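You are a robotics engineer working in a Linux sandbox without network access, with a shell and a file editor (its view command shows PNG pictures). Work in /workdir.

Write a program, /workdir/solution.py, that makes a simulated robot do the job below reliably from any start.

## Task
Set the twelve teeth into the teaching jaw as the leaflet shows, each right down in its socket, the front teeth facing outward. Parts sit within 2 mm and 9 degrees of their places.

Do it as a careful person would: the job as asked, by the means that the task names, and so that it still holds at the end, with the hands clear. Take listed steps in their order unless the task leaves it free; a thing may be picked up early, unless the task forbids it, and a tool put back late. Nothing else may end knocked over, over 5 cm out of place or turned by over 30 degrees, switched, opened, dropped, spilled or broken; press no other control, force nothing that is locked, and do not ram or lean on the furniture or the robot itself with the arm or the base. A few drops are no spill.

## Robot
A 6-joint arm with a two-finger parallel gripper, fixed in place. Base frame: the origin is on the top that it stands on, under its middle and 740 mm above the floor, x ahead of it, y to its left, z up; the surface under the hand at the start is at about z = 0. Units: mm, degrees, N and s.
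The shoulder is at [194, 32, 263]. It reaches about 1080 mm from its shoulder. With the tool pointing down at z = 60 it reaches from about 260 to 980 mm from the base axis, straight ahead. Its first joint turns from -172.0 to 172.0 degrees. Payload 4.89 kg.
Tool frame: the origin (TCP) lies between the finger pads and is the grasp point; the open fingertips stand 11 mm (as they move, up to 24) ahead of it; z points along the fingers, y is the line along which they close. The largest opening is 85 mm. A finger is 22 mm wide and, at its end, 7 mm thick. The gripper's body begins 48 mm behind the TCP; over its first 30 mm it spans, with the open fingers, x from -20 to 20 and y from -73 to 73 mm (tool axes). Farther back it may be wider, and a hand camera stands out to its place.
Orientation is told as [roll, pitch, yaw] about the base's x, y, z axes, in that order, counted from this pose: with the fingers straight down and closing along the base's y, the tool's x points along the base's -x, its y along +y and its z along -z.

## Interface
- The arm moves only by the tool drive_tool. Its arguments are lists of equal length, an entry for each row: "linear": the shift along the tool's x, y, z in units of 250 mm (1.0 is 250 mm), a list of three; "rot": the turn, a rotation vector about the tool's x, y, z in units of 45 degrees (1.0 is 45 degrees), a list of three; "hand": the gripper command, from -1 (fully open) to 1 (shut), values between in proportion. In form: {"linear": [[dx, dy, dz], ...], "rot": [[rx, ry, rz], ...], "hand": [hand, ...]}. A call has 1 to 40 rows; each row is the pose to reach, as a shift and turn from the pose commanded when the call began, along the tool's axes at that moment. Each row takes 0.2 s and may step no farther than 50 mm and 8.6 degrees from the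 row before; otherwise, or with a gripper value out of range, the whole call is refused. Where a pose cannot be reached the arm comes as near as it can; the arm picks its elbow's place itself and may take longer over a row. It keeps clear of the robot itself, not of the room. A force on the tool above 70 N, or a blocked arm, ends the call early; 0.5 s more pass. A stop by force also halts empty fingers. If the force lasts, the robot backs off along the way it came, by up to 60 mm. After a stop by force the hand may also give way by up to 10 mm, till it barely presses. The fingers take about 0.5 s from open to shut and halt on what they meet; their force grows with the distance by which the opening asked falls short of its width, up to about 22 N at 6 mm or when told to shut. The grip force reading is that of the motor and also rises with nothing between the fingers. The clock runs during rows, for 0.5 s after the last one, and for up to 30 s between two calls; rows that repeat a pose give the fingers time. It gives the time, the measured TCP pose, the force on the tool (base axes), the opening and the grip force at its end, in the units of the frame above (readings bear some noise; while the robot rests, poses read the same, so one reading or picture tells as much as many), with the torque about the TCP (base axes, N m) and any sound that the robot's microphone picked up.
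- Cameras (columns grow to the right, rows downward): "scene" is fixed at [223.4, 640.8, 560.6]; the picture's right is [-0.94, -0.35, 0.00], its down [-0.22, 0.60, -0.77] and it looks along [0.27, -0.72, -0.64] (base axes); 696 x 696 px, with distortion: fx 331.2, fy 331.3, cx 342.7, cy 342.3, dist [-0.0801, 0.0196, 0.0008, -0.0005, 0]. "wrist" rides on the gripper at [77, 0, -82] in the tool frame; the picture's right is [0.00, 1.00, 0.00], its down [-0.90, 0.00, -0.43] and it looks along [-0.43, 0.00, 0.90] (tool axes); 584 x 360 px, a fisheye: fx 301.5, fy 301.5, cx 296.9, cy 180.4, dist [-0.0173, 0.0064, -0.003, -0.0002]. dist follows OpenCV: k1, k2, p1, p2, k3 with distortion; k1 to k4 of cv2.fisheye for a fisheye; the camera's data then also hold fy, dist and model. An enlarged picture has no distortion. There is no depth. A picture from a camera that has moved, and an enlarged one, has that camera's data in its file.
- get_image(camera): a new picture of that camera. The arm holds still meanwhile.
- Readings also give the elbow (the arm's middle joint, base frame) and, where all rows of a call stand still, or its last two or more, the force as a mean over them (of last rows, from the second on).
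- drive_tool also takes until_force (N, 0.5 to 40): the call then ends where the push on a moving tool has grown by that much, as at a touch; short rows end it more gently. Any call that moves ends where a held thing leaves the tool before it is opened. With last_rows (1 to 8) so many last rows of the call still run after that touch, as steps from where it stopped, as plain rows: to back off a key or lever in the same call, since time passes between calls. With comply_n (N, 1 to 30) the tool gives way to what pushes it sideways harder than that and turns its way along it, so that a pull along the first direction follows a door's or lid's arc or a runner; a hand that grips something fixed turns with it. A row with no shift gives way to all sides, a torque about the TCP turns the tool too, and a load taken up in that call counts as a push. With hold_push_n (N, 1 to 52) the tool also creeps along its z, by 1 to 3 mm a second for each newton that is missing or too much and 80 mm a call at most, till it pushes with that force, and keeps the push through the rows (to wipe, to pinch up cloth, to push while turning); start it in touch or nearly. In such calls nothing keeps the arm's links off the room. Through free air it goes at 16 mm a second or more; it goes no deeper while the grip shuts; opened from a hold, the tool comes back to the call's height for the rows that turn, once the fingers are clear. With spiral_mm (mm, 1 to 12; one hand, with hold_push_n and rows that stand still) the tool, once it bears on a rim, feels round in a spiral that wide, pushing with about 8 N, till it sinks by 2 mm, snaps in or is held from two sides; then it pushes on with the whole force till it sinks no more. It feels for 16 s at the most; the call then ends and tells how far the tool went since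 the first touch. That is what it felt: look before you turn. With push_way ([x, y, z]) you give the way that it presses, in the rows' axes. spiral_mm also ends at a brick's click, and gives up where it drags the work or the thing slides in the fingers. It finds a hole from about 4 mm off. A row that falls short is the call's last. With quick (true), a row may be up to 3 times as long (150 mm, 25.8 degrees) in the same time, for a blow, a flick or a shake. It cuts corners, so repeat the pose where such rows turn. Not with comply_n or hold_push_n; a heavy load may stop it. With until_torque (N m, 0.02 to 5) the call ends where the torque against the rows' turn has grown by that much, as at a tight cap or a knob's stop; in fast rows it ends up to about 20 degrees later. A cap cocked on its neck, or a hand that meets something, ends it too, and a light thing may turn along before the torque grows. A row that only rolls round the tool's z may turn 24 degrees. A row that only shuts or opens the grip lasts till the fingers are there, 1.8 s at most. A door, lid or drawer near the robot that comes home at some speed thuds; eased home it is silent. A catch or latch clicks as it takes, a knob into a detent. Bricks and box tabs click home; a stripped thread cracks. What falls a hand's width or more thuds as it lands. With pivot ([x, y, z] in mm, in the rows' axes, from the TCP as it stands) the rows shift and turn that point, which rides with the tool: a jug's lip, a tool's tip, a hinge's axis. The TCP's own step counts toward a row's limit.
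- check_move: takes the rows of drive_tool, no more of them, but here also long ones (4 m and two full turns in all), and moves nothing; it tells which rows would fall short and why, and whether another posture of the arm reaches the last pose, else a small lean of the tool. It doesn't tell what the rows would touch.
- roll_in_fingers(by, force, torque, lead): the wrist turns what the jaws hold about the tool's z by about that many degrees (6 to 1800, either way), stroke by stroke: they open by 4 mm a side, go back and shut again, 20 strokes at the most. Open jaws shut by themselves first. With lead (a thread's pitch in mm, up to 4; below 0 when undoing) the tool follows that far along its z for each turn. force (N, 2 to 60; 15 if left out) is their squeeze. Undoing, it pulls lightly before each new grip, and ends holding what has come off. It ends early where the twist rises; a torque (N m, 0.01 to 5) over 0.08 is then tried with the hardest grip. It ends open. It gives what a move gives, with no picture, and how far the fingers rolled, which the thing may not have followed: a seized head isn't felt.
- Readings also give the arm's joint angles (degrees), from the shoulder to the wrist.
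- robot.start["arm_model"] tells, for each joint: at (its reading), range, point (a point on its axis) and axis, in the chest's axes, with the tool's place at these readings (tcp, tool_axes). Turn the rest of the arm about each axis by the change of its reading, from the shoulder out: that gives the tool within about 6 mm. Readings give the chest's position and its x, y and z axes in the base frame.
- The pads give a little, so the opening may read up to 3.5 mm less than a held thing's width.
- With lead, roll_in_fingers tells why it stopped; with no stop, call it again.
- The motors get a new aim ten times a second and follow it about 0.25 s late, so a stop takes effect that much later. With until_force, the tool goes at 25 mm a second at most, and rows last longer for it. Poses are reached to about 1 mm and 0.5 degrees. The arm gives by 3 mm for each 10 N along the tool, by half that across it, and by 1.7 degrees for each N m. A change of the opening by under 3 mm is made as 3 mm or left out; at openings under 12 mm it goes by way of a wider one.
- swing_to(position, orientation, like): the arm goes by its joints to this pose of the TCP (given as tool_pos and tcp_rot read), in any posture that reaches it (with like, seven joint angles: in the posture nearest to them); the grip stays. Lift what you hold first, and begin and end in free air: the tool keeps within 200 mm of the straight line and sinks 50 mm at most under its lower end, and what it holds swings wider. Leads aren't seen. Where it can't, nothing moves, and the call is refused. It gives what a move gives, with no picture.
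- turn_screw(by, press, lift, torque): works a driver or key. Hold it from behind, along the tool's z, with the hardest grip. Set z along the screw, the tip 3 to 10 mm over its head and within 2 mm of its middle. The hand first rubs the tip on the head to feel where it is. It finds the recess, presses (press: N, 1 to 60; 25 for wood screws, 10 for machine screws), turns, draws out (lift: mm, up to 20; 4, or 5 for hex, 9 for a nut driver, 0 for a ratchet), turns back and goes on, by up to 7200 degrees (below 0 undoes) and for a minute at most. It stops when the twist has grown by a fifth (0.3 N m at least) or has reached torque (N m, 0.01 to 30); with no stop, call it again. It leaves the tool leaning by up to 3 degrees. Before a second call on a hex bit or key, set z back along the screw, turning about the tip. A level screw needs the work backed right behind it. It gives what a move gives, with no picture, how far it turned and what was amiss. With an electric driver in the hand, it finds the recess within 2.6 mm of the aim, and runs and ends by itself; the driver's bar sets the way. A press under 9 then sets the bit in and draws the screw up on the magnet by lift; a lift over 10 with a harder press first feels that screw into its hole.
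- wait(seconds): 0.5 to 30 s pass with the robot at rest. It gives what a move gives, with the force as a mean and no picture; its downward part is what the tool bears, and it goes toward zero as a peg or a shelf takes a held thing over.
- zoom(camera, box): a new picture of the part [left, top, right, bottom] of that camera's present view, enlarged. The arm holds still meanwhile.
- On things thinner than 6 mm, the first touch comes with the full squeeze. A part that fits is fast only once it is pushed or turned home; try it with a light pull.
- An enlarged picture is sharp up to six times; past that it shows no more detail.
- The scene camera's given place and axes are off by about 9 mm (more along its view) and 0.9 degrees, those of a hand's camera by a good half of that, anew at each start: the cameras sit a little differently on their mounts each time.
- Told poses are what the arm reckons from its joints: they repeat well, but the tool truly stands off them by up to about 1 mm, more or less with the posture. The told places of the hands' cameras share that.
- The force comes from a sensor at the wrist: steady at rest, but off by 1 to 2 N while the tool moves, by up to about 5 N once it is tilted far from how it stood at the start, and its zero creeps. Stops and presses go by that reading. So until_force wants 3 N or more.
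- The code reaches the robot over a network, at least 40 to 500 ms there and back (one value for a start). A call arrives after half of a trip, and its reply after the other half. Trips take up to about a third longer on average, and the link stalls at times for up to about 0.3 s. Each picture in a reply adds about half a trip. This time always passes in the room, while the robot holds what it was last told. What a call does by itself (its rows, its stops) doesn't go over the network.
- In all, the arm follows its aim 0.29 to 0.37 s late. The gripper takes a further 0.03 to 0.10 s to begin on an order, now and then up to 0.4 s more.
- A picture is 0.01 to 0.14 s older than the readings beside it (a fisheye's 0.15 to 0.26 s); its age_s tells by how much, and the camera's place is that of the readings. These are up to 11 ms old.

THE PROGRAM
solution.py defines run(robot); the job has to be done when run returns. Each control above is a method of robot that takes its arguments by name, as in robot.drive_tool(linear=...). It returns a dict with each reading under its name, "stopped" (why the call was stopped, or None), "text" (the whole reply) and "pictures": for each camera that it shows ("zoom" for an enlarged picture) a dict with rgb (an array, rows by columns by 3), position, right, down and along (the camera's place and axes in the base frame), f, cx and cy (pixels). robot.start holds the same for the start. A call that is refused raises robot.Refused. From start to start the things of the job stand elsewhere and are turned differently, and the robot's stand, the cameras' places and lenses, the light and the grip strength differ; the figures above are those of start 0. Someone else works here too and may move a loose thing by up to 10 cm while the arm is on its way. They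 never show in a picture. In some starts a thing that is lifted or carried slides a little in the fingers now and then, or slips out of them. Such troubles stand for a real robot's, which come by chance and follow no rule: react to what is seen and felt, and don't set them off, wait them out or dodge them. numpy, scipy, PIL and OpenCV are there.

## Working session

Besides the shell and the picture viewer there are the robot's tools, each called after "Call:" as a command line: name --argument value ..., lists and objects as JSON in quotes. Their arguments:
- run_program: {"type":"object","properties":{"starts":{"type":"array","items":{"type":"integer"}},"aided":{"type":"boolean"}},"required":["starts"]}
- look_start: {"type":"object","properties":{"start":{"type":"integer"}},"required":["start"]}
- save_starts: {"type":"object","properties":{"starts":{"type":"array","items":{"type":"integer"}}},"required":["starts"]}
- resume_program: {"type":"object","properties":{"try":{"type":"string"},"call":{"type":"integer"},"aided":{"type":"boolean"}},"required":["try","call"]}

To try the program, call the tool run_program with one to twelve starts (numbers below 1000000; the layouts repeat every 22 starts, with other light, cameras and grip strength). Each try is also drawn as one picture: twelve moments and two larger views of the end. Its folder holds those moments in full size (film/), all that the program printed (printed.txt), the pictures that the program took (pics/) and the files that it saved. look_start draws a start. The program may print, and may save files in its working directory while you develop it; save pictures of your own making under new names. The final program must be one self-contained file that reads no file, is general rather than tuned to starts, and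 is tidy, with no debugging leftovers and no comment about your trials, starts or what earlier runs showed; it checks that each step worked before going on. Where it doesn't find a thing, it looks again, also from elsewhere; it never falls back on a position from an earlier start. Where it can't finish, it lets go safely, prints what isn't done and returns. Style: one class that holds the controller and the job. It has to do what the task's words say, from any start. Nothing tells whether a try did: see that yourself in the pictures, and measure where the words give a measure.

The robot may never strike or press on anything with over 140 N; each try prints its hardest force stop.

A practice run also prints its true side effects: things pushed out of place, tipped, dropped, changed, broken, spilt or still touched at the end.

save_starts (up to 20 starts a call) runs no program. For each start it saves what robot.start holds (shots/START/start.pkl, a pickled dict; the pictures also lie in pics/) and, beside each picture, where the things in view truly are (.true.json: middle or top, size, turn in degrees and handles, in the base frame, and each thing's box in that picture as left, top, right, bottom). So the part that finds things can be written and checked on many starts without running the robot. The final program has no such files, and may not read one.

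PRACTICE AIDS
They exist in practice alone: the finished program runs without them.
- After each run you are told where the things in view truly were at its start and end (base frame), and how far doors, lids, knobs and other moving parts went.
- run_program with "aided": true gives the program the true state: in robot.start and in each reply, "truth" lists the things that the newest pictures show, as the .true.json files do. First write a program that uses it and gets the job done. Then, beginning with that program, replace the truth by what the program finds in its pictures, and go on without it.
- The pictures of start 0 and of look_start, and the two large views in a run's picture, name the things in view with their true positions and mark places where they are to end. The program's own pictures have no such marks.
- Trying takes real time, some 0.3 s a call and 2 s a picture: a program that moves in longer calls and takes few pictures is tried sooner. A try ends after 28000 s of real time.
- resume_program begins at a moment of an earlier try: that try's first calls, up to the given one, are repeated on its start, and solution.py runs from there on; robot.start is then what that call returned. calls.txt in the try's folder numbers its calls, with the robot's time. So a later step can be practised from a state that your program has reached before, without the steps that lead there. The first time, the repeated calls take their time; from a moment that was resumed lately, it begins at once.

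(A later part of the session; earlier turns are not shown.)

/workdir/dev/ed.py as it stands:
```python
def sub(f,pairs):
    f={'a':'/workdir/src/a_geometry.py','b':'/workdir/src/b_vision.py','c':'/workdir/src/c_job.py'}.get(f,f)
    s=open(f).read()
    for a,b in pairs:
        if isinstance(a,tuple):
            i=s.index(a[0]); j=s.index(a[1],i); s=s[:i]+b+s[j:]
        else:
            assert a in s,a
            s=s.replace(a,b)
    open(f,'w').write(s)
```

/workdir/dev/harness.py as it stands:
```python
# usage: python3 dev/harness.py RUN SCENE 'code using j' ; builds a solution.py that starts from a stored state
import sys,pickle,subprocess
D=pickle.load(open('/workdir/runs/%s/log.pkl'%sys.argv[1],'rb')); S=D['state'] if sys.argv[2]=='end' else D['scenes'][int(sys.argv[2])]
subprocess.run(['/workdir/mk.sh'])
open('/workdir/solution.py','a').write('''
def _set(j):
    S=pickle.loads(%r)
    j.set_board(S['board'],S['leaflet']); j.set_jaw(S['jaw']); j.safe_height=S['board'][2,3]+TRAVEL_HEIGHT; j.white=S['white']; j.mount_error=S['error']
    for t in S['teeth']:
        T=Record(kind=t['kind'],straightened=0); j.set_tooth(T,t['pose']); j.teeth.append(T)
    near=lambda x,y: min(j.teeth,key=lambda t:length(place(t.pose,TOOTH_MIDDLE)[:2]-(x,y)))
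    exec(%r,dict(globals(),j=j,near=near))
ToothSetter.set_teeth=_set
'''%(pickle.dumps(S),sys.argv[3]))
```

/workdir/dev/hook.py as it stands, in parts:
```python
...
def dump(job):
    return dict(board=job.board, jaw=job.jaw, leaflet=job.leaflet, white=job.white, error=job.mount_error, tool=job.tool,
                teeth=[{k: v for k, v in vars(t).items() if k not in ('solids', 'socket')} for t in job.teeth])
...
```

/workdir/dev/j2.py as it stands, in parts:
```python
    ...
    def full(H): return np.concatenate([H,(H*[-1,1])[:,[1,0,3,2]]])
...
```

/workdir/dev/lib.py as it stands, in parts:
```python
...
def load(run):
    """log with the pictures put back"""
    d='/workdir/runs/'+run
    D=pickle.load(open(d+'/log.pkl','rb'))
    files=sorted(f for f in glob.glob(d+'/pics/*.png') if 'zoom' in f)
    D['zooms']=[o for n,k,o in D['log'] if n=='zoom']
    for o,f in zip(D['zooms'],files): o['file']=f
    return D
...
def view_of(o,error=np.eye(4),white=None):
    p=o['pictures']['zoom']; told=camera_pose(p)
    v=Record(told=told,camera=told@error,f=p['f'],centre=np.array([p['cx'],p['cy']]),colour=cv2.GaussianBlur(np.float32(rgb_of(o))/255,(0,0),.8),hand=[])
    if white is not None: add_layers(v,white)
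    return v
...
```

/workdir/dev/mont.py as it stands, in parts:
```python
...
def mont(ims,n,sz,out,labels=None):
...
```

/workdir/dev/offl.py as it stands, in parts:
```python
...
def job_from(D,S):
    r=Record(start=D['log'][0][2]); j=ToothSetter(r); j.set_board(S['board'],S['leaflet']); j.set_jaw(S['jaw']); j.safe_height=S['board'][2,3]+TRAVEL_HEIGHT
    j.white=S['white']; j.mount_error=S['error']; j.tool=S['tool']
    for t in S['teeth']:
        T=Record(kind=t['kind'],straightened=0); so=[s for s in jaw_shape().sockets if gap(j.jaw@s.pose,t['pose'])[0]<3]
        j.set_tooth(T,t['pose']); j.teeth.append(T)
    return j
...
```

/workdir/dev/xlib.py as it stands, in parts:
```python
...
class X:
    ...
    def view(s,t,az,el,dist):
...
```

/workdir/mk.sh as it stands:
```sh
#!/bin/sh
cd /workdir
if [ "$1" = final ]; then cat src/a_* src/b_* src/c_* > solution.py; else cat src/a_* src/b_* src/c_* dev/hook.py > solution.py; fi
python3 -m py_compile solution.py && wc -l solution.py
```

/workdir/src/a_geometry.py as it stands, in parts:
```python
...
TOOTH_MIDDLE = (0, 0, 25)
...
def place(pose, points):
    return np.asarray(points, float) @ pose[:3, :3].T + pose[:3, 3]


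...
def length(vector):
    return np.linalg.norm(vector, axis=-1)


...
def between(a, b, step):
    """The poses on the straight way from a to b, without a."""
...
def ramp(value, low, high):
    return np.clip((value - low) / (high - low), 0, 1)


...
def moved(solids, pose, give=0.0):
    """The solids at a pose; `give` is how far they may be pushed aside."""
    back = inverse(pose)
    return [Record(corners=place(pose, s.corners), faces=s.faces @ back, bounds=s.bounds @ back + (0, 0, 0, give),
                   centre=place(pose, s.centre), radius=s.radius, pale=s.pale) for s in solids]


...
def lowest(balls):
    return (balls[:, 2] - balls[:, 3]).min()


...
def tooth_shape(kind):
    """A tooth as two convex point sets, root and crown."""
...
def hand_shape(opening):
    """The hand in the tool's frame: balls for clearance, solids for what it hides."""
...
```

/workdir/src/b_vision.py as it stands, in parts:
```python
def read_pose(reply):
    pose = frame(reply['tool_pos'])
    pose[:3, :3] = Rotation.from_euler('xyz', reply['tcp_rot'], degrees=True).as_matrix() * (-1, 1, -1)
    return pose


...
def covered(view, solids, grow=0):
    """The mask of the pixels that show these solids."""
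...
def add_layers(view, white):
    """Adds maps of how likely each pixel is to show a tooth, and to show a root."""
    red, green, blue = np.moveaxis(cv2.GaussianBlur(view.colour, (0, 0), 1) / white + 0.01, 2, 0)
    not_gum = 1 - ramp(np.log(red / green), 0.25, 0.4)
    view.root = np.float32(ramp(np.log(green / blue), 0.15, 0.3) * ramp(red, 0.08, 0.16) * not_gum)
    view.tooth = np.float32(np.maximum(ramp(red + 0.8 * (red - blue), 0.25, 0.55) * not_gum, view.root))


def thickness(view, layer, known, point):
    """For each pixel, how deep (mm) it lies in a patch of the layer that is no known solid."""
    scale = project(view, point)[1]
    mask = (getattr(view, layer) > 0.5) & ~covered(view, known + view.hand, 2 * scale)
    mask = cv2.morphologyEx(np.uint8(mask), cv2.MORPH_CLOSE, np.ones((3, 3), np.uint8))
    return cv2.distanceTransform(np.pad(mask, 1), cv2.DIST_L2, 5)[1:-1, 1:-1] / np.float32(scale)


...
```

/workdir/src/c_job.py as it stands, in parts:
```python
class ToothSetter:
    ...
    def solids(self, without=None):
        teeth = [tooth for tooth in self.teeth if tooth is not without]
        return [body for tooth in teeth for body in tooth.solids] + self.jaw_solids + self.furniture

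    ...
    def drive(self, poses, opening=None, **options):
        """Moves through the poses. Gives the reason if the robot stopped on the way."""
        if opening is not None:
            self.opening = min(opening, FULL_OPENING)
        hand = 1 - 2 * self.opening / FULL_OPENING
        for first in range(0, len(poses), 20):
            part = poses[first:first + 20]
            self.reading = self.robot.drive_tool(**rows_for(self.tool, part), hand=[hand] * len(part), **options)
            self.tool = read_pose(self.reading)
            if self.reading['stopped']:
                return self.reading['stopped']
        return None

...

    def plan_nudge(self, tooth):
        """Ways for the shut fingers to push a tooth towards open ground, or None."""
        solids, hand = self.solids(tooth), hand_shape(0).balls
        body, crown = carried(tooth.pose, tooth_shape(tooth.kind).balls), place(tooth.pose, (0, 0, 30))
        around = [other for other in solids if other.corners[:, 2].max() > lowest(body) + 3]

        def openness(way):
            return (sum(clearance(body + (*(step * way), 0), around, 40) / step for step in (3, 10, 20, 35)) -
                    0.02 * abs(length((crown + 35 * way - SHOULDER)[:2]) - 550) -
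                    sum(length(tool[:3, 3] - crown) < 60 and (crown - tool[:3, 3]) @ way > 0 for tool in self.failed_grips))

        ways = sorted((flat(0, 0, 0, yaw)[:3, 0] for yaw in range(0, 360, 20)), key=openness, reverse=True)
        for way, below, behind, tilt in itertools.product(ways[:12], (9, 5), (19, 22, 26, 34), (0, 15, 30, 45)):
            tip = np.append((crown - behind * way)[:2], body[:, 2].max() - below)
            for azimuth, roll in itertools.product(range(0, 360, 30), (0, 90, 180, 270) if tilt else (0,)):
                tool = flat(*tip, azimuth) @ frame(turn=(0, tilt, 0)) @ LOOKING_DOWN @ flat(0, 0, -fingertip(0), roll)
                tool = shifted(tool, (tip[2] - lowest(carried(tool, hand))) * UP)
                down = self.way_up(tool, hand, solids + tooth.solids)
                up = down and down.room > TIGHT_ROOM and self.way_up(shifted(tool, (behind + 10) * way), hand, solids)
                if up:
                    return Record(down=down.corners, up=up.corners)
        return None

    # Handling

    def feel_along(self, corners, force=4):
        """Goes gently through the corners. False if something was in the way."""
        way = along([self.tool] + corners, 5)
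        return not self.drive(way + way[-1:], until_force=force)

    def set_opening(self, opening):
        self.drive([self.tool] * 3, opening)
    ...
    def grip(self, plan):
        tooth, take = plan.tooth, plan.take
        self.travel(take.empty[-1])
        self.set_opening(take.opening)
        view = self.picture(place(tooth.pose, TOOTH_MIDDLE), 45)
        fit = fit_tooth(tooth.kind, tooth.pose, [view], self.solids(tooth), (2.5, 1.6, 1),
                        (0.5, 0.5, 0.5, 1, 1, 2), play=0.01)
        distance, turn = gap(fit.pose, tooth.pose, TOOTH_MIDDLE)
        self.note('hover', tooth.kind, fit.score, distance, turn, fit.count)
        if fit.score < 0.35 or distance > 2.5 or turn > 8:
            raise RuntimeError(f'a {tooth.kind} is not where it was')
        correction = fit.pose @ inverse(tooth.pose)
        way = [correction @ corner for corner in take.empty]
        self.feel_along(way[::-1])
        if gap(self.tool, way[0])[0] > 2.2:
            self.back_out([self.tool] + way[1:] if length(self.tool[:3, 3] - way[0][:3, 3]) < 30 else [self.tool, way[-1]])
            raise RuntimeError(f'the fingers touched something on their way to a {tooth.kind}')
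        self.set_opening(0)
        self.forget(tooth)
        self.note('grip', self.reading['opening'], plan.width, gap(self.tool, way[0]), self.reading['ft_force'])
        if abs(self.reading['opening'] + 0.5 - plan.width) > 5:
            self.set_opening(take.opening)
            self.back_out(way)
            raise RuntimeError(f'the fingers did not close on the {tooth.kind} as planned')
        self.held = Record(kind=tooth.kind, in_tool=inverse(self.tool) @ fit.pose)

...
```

View /workdir/m1.png

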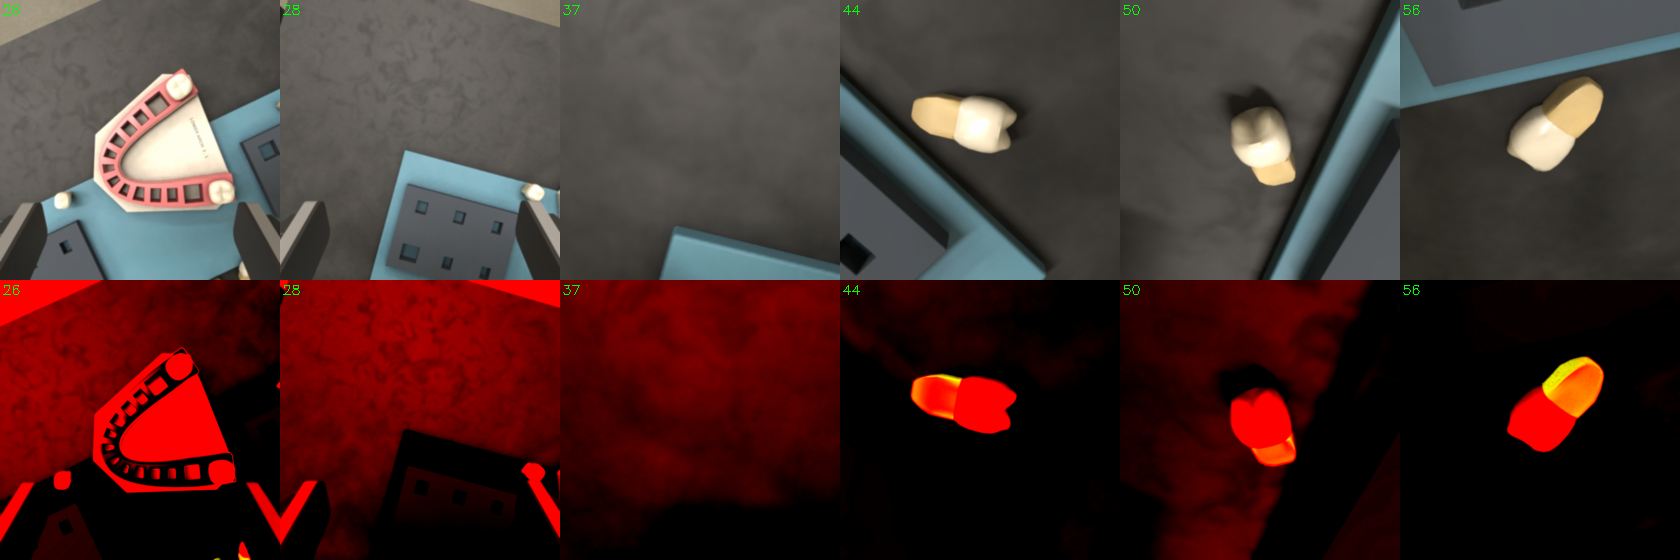

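```bash
cd /workdir; cat > dev/col.py <<'E'
exec(open('/workdir/dev/offl.py').read().split("\nif __name__")[0])
out=pickle.load(open('dev/col.pkl','rb')) if os.path.exists('dev/col.pkl') else {}
rng=np.random.default_rng(0)
for run in sys.argv[1:]:
    D=load(run)
    if not D['scenes']: continue
    S=D['scenes'][0]; j=job_from(D,S); R={'root':[],'crown':[],'back':[],'gum':[]}
    for n in D['notes']:
        if n['w'][0]=='found' and n['w'][2]>.6: kind,c=n['w'][1],3
        elif n['w'][0]=='plan': kind=n['w'][1]; continue
        elif n['w'][0]=='held' and n['w'][2]>.6: c=1
        else: continue
        for i in [i for i in range(n['call']+1) if D['log'][i][0]=='zoom'][-c:]:
            v=view_of(D['log'][i][2],S['error']); col=cv2.GaussianBlur(v.colour,(0,0),1); b=moved(tooth_shape(kind).solids,n['pose'])
            o=[o for a,k,o in D['log'][:i] if a!='zoom'][-1]; hand=moved(hand_shape(round(o['opening'])).solids,read_pose(o))
            er=lambda m:cv2.erode(np.uint8(m),np.ones((9,9),np.uint8))>0
            H=covered(v,hand,6); oth=covered(v,[x for x in j.solids() if x.pale and length(x.centre-b[0].centre)>28],8)&(c==3)
            M=dict(root=er(covered(v,b[:1]))&~covered(v,b[1:],5)&~H&~oth,crown=er(covered(v,b[1:]))&~H&~oth)
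            if c==3: M['back']=~covered(v,[x for x in j.solids() if x.pale]+j.jaw_solids+b,25)&~covered(v,hand,30)
            else: M['gum']=er(covered(v,j.jaw_solids[:12]))&(col[...,0]>1.22*col[...,1])&(col[...,1]<1.2*col[...,2])&~covered(v,b,5)
            if c==1 and n['pose'][2,3]<70: M.pop('root')
            for k,m in M.items():
                p=col[m]
                if len(p): R[k].append(p[rng.integers(len(p),size=min(120,len(p)//10+1))])
    out[run]=(S['white'],{k:np.vstack(x) for k,x in R.items()})
pickle.dump(out,open('dev/col.pkl','wb'))
ims=[]; keys=sys.argv[1:] or list(out)
for run in keys:
    if run not in out: continue
    w,R=out[run]
    for f in (0,1):
        im=np.full((400,400,3),255,np.uint8)
        for t in range(0,400,40): im[t]=220; im[:,t]=220
        im[240]=150
        for k,c in (('back',(0,0,255)),('gum',(255,0,255)),('crown',(0,160,0)),('root',(255,120,0))):
            r,g,b=(R[k]/w+.01).T; y=np.log(g/b) if f==0 else np.log(r/g)*2
            im[np.int32(240-y*400).clip(0,399),np.int32(R[k][:,0]*399).clip(0,399)]=c
        ims.append(im)
    print(run,w)
mont(ims[::2]+ims[1::2],len(ims)//2,min(400,3360//len(ims)),'m1.png',[k[9:] for k in keys if k in out]*2)
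E
python3 dev/col.py 017_start3 018_start6 018_start12 018_start17
```

```text
017_start3 [0.8  0.75 0.62]
018_start6 [0.89 0.82 0.69]
018_start12 [0.74 0.72 0.63]
018_start17 [0.76 0.71 0.6 ]
```

View /workdir/m1.png

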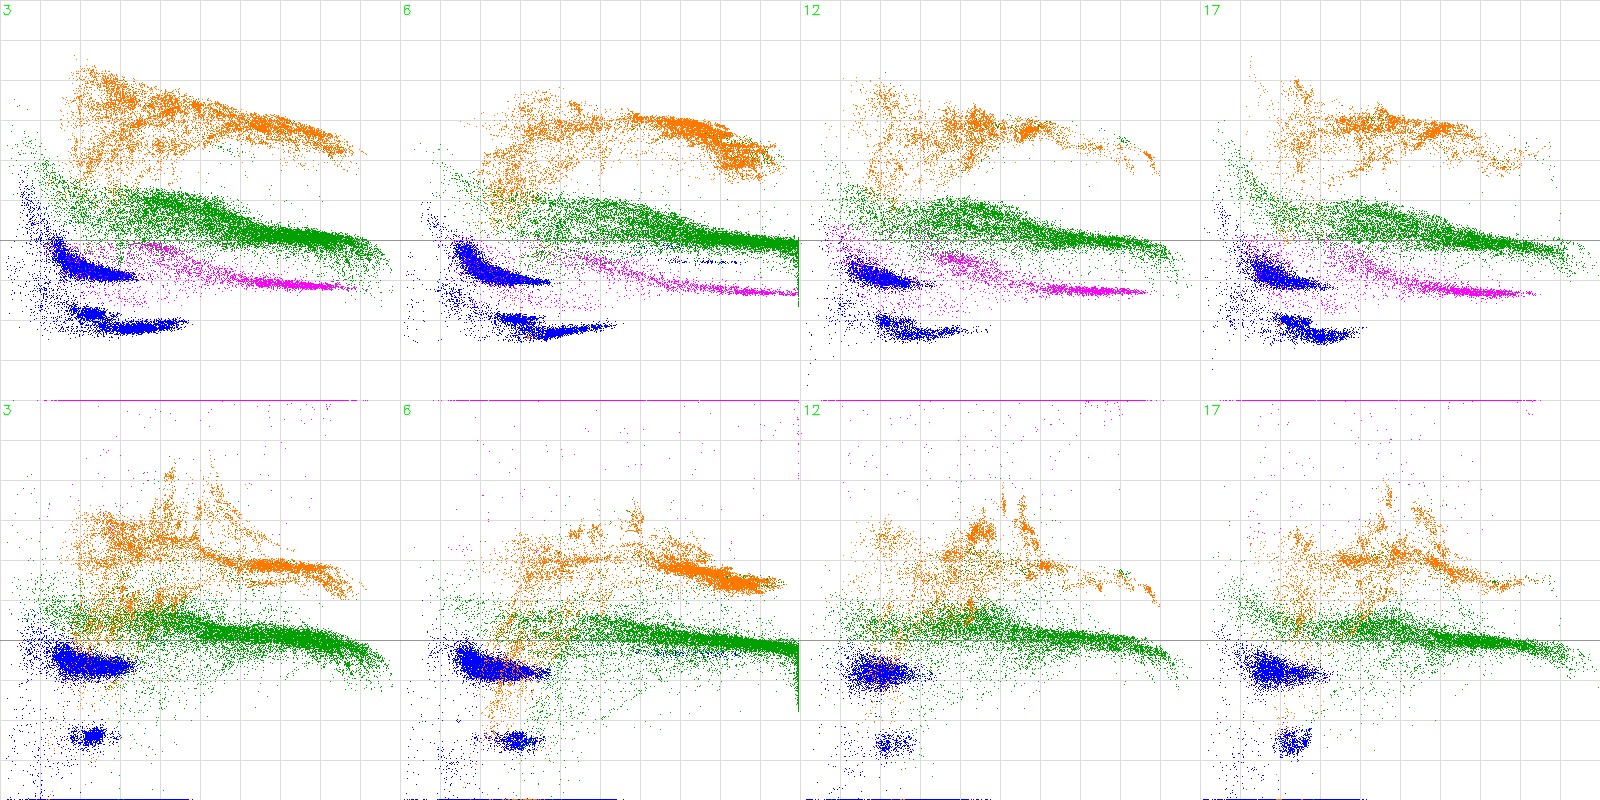

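```bash
cd /workdir && python3 - <<'E'
exec(open('dev/ed.py').read())
sub('b',[(("    view.root = np.float32(","\n\ndef thickness"),'''    yellow = np.log(green / blue)
    view.root = np.float32(ramp(yellow + 0.08 * red, 0.14, 0.23) * ramp(red, 0.12, 0.2) * not_gum)
    view.tooth = np.float32(np.maximum(ramp(red * (1 + 5 * yellow), 0.24, 0.5) * not_gum, view.root))
''')])
sub('c',[("            part = poses[first:first + 20]\n","            part = between(self.tool, poses[first], 45) + poses[first + 1:first + 20]\n"),
(("        for way, below, behind, tilt in","            for azimuth, roll in"),'''        for way, above, behind, tilt in itertools.product(ways[:14], (-6, 0, 4), (9, 13), (0, 15, 30)):
            in_line = body[abs(np.cross(body[:, :3] - crown, way)[:, 2]) < 7, :3]
            rear = in_line[(in_line @ way).argmin()]
            tip = np.append((rear - behind * way)[:2], max(rear[2] + above, lowest(body) + 2.2))
'''),
("(behind + 10) * way","(behind + 22) * way"),("place(tooth.pose, (0, 0, 30))\n        around","place(tooth.pose, TOOTH_MIDDLE)\n        around"),
])
s=open('src/c_job.py').read(); i=s.index('    def plan_nudge'); k=s.index('    # Handling'); open('src/c_job.py','w').write(s[:i]+s[i:k].replace('crown','middle')+s[k:])
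E
python3 dev/harness.py 018_start6 0 '
j.refine_board(j.search(j.spots((-310, 0), (130,))))
for xy in ((244,-222),(412,-255)):
    t=near(*xy)
    for _ in range(3):
        p=j.plan_nudge(t)
        if not p: print("no nudge"); break
        j.nudge(p); j.forget(t); j.let_go(); j.find_teeth(t.pose[:3,3]); t=j.teeth[-1]; p=j.plan_stage(t,3); print(p and p.cost)
        if p: break
'
```

```text
1763 solution.py
```

Call:
run_program --starts '[6]' --aided true

```text
start 6: the program ran to its end; ended at 294 s after 103 calls; force stops 0; side effects: none; picture: runs/021_start6/film.png
truly, at the start (base frame, mm): teaching jaw middle [146.0, -569.0, 43.0], turned 2.0 degrees; model incisor middle [140.0, -361.0, 36.0], turned -156.0 degrees; model incisor middle [365.0, -543.0, 24.0], turned 7.0 degrees; model incisor middle [412.0, -255.0, 6.0], turned 121.0 degrees; model incisor middle [120.0, -323.0, 36.0], turned 162.0 degrees; model canine middle [378.0, -833.0, 39.0], turned -41.0 degrees; model canine middle [358.0, -495.0, 18.0], turned -178.0 degrees; model premolar middle [388.0, -354.0, 22.0], turned -13.0 degrees; model premolar middle [244.0, -222.0, 8.0], turned 28.0 degrees; model premolar middle [159.0, -712.0, 34.0], turned 71.0 degrees; model premolar middle [347.0, -745.0, 34.0], turned 70.0 degrees; model molar middle [374.0, -228.0, 14.0], turned -178.0 degrees; model molar middle [461.0, -653.0, 14.0], turned 66.0 degrees; tooth board middle [247.0, -568.0, 14.0], turned -85.0 degrees; leaflet middle [536.0, -412.0, 133.0], turned -83.0 degrees
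truly, at the end (base frame, mm): teaching jaw middle [146.0, -569.0, 43.0], turned 2.0 degrees; model incisor middle [140.0, -361.0, 36.0], turned -156.0 degrees; model incisor middle [365.0, -543.0, 24.0], turned 7.0 degrees; model incisor middle [412.0, -257.0, 6.0], turned 124.0 degrees; model incisor middle [120.0, -323.0, 36.0], turned 162.0 degrees; model canine middle [378.0, -833.0, 39.0], turned -41.0 degrees; model canine middle [358.0, -495.0, 18.0], turned -178.0 degrees; model premolar middle [388.0, -354.0, 22.0], turned -13.0 degrees; model premolar middle [236.0, -215.0, 8.0], turned 29.0 degrees; model premolar middle [159.0, -712.0, 34.0], turned 71.0 degrees; model premolar middle [347.0, -745.0, 34.0], turned 70.0 degrees; model molar middle [373.0, -228.0, 14.0], turned -179.0 degrees; model molar middle [461.0, -653.0, 14.0], turned 66.0 degrees; leaflet middle [536.0, -412.0, 133.0], turned -83.0 degrees; tooth board middle [247.0, -568.0, 14.0], turned -85.0 degrees
None
77.36493030958192
None
None
None
Not done, not right in their sockets: molar, molar, premolar, premolar, premolar, premolar, canine, canine, in
cpu 29 seated 0
```

```bash
cd /workdir; cat runs/021_start6/notes.txt | cut -c1-100
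```

```text
4 board 0.80 0.88 (10.28 -3.66 0.00)
4 nudge (275.24 -230.55 41.86) (251.50 -210.63 41.86) 15.00
24 found premolar 0.74 0.35 3
24 PRINT None
24 nudge (260.82 -236.67 39.11) (245.32 -209.83 39.11) 15.00
43 found premolar 0.75 0.30 3
43 PRINT 77.36493030958192
43 nudge (407.41 -222.41 36.27) (402.03 -252.94 36.27) 15.00
65 found incisor 0.89 0.38 3
65 PRINT None
65 nudge (409.72 -219.17 37.10) (404.34 -249.70 37.10) 15.00
84 found incisor 0.89 0.37 3
84 PRINT None
84 nudge (409.68 -219.10 37.22) (404.30 -249.63 37.22) 15.00
103 found incisor 0.88 0.40 3
103 PRINT None
103 PRINT Not done, not right in their sockets: molar, molar, premolar, premolar, premolar, premolar
```

```bash
cd /workdir && ls && cat mk.sh && wc -l src/*
```

```text
__pycache__
dev
hold.png
m1.png
m2.png
mk.sh
ov.py
pics
runs
shots
solution.py
src
start0
#!/bin/sh
cd /workdir
if [ "$1" = final ]; then cat src/a_* src/b_* src/c_* > solution.py; else cat src/a_* src/b_* src/c_* dev/hook.py > solution.py; fi
python3 -m py_compile solution.py && wc -l solution.py
  533 src/a_geometry.py
  321 src/b_vision.py
  868 src/c_job.py
 1722 total
```

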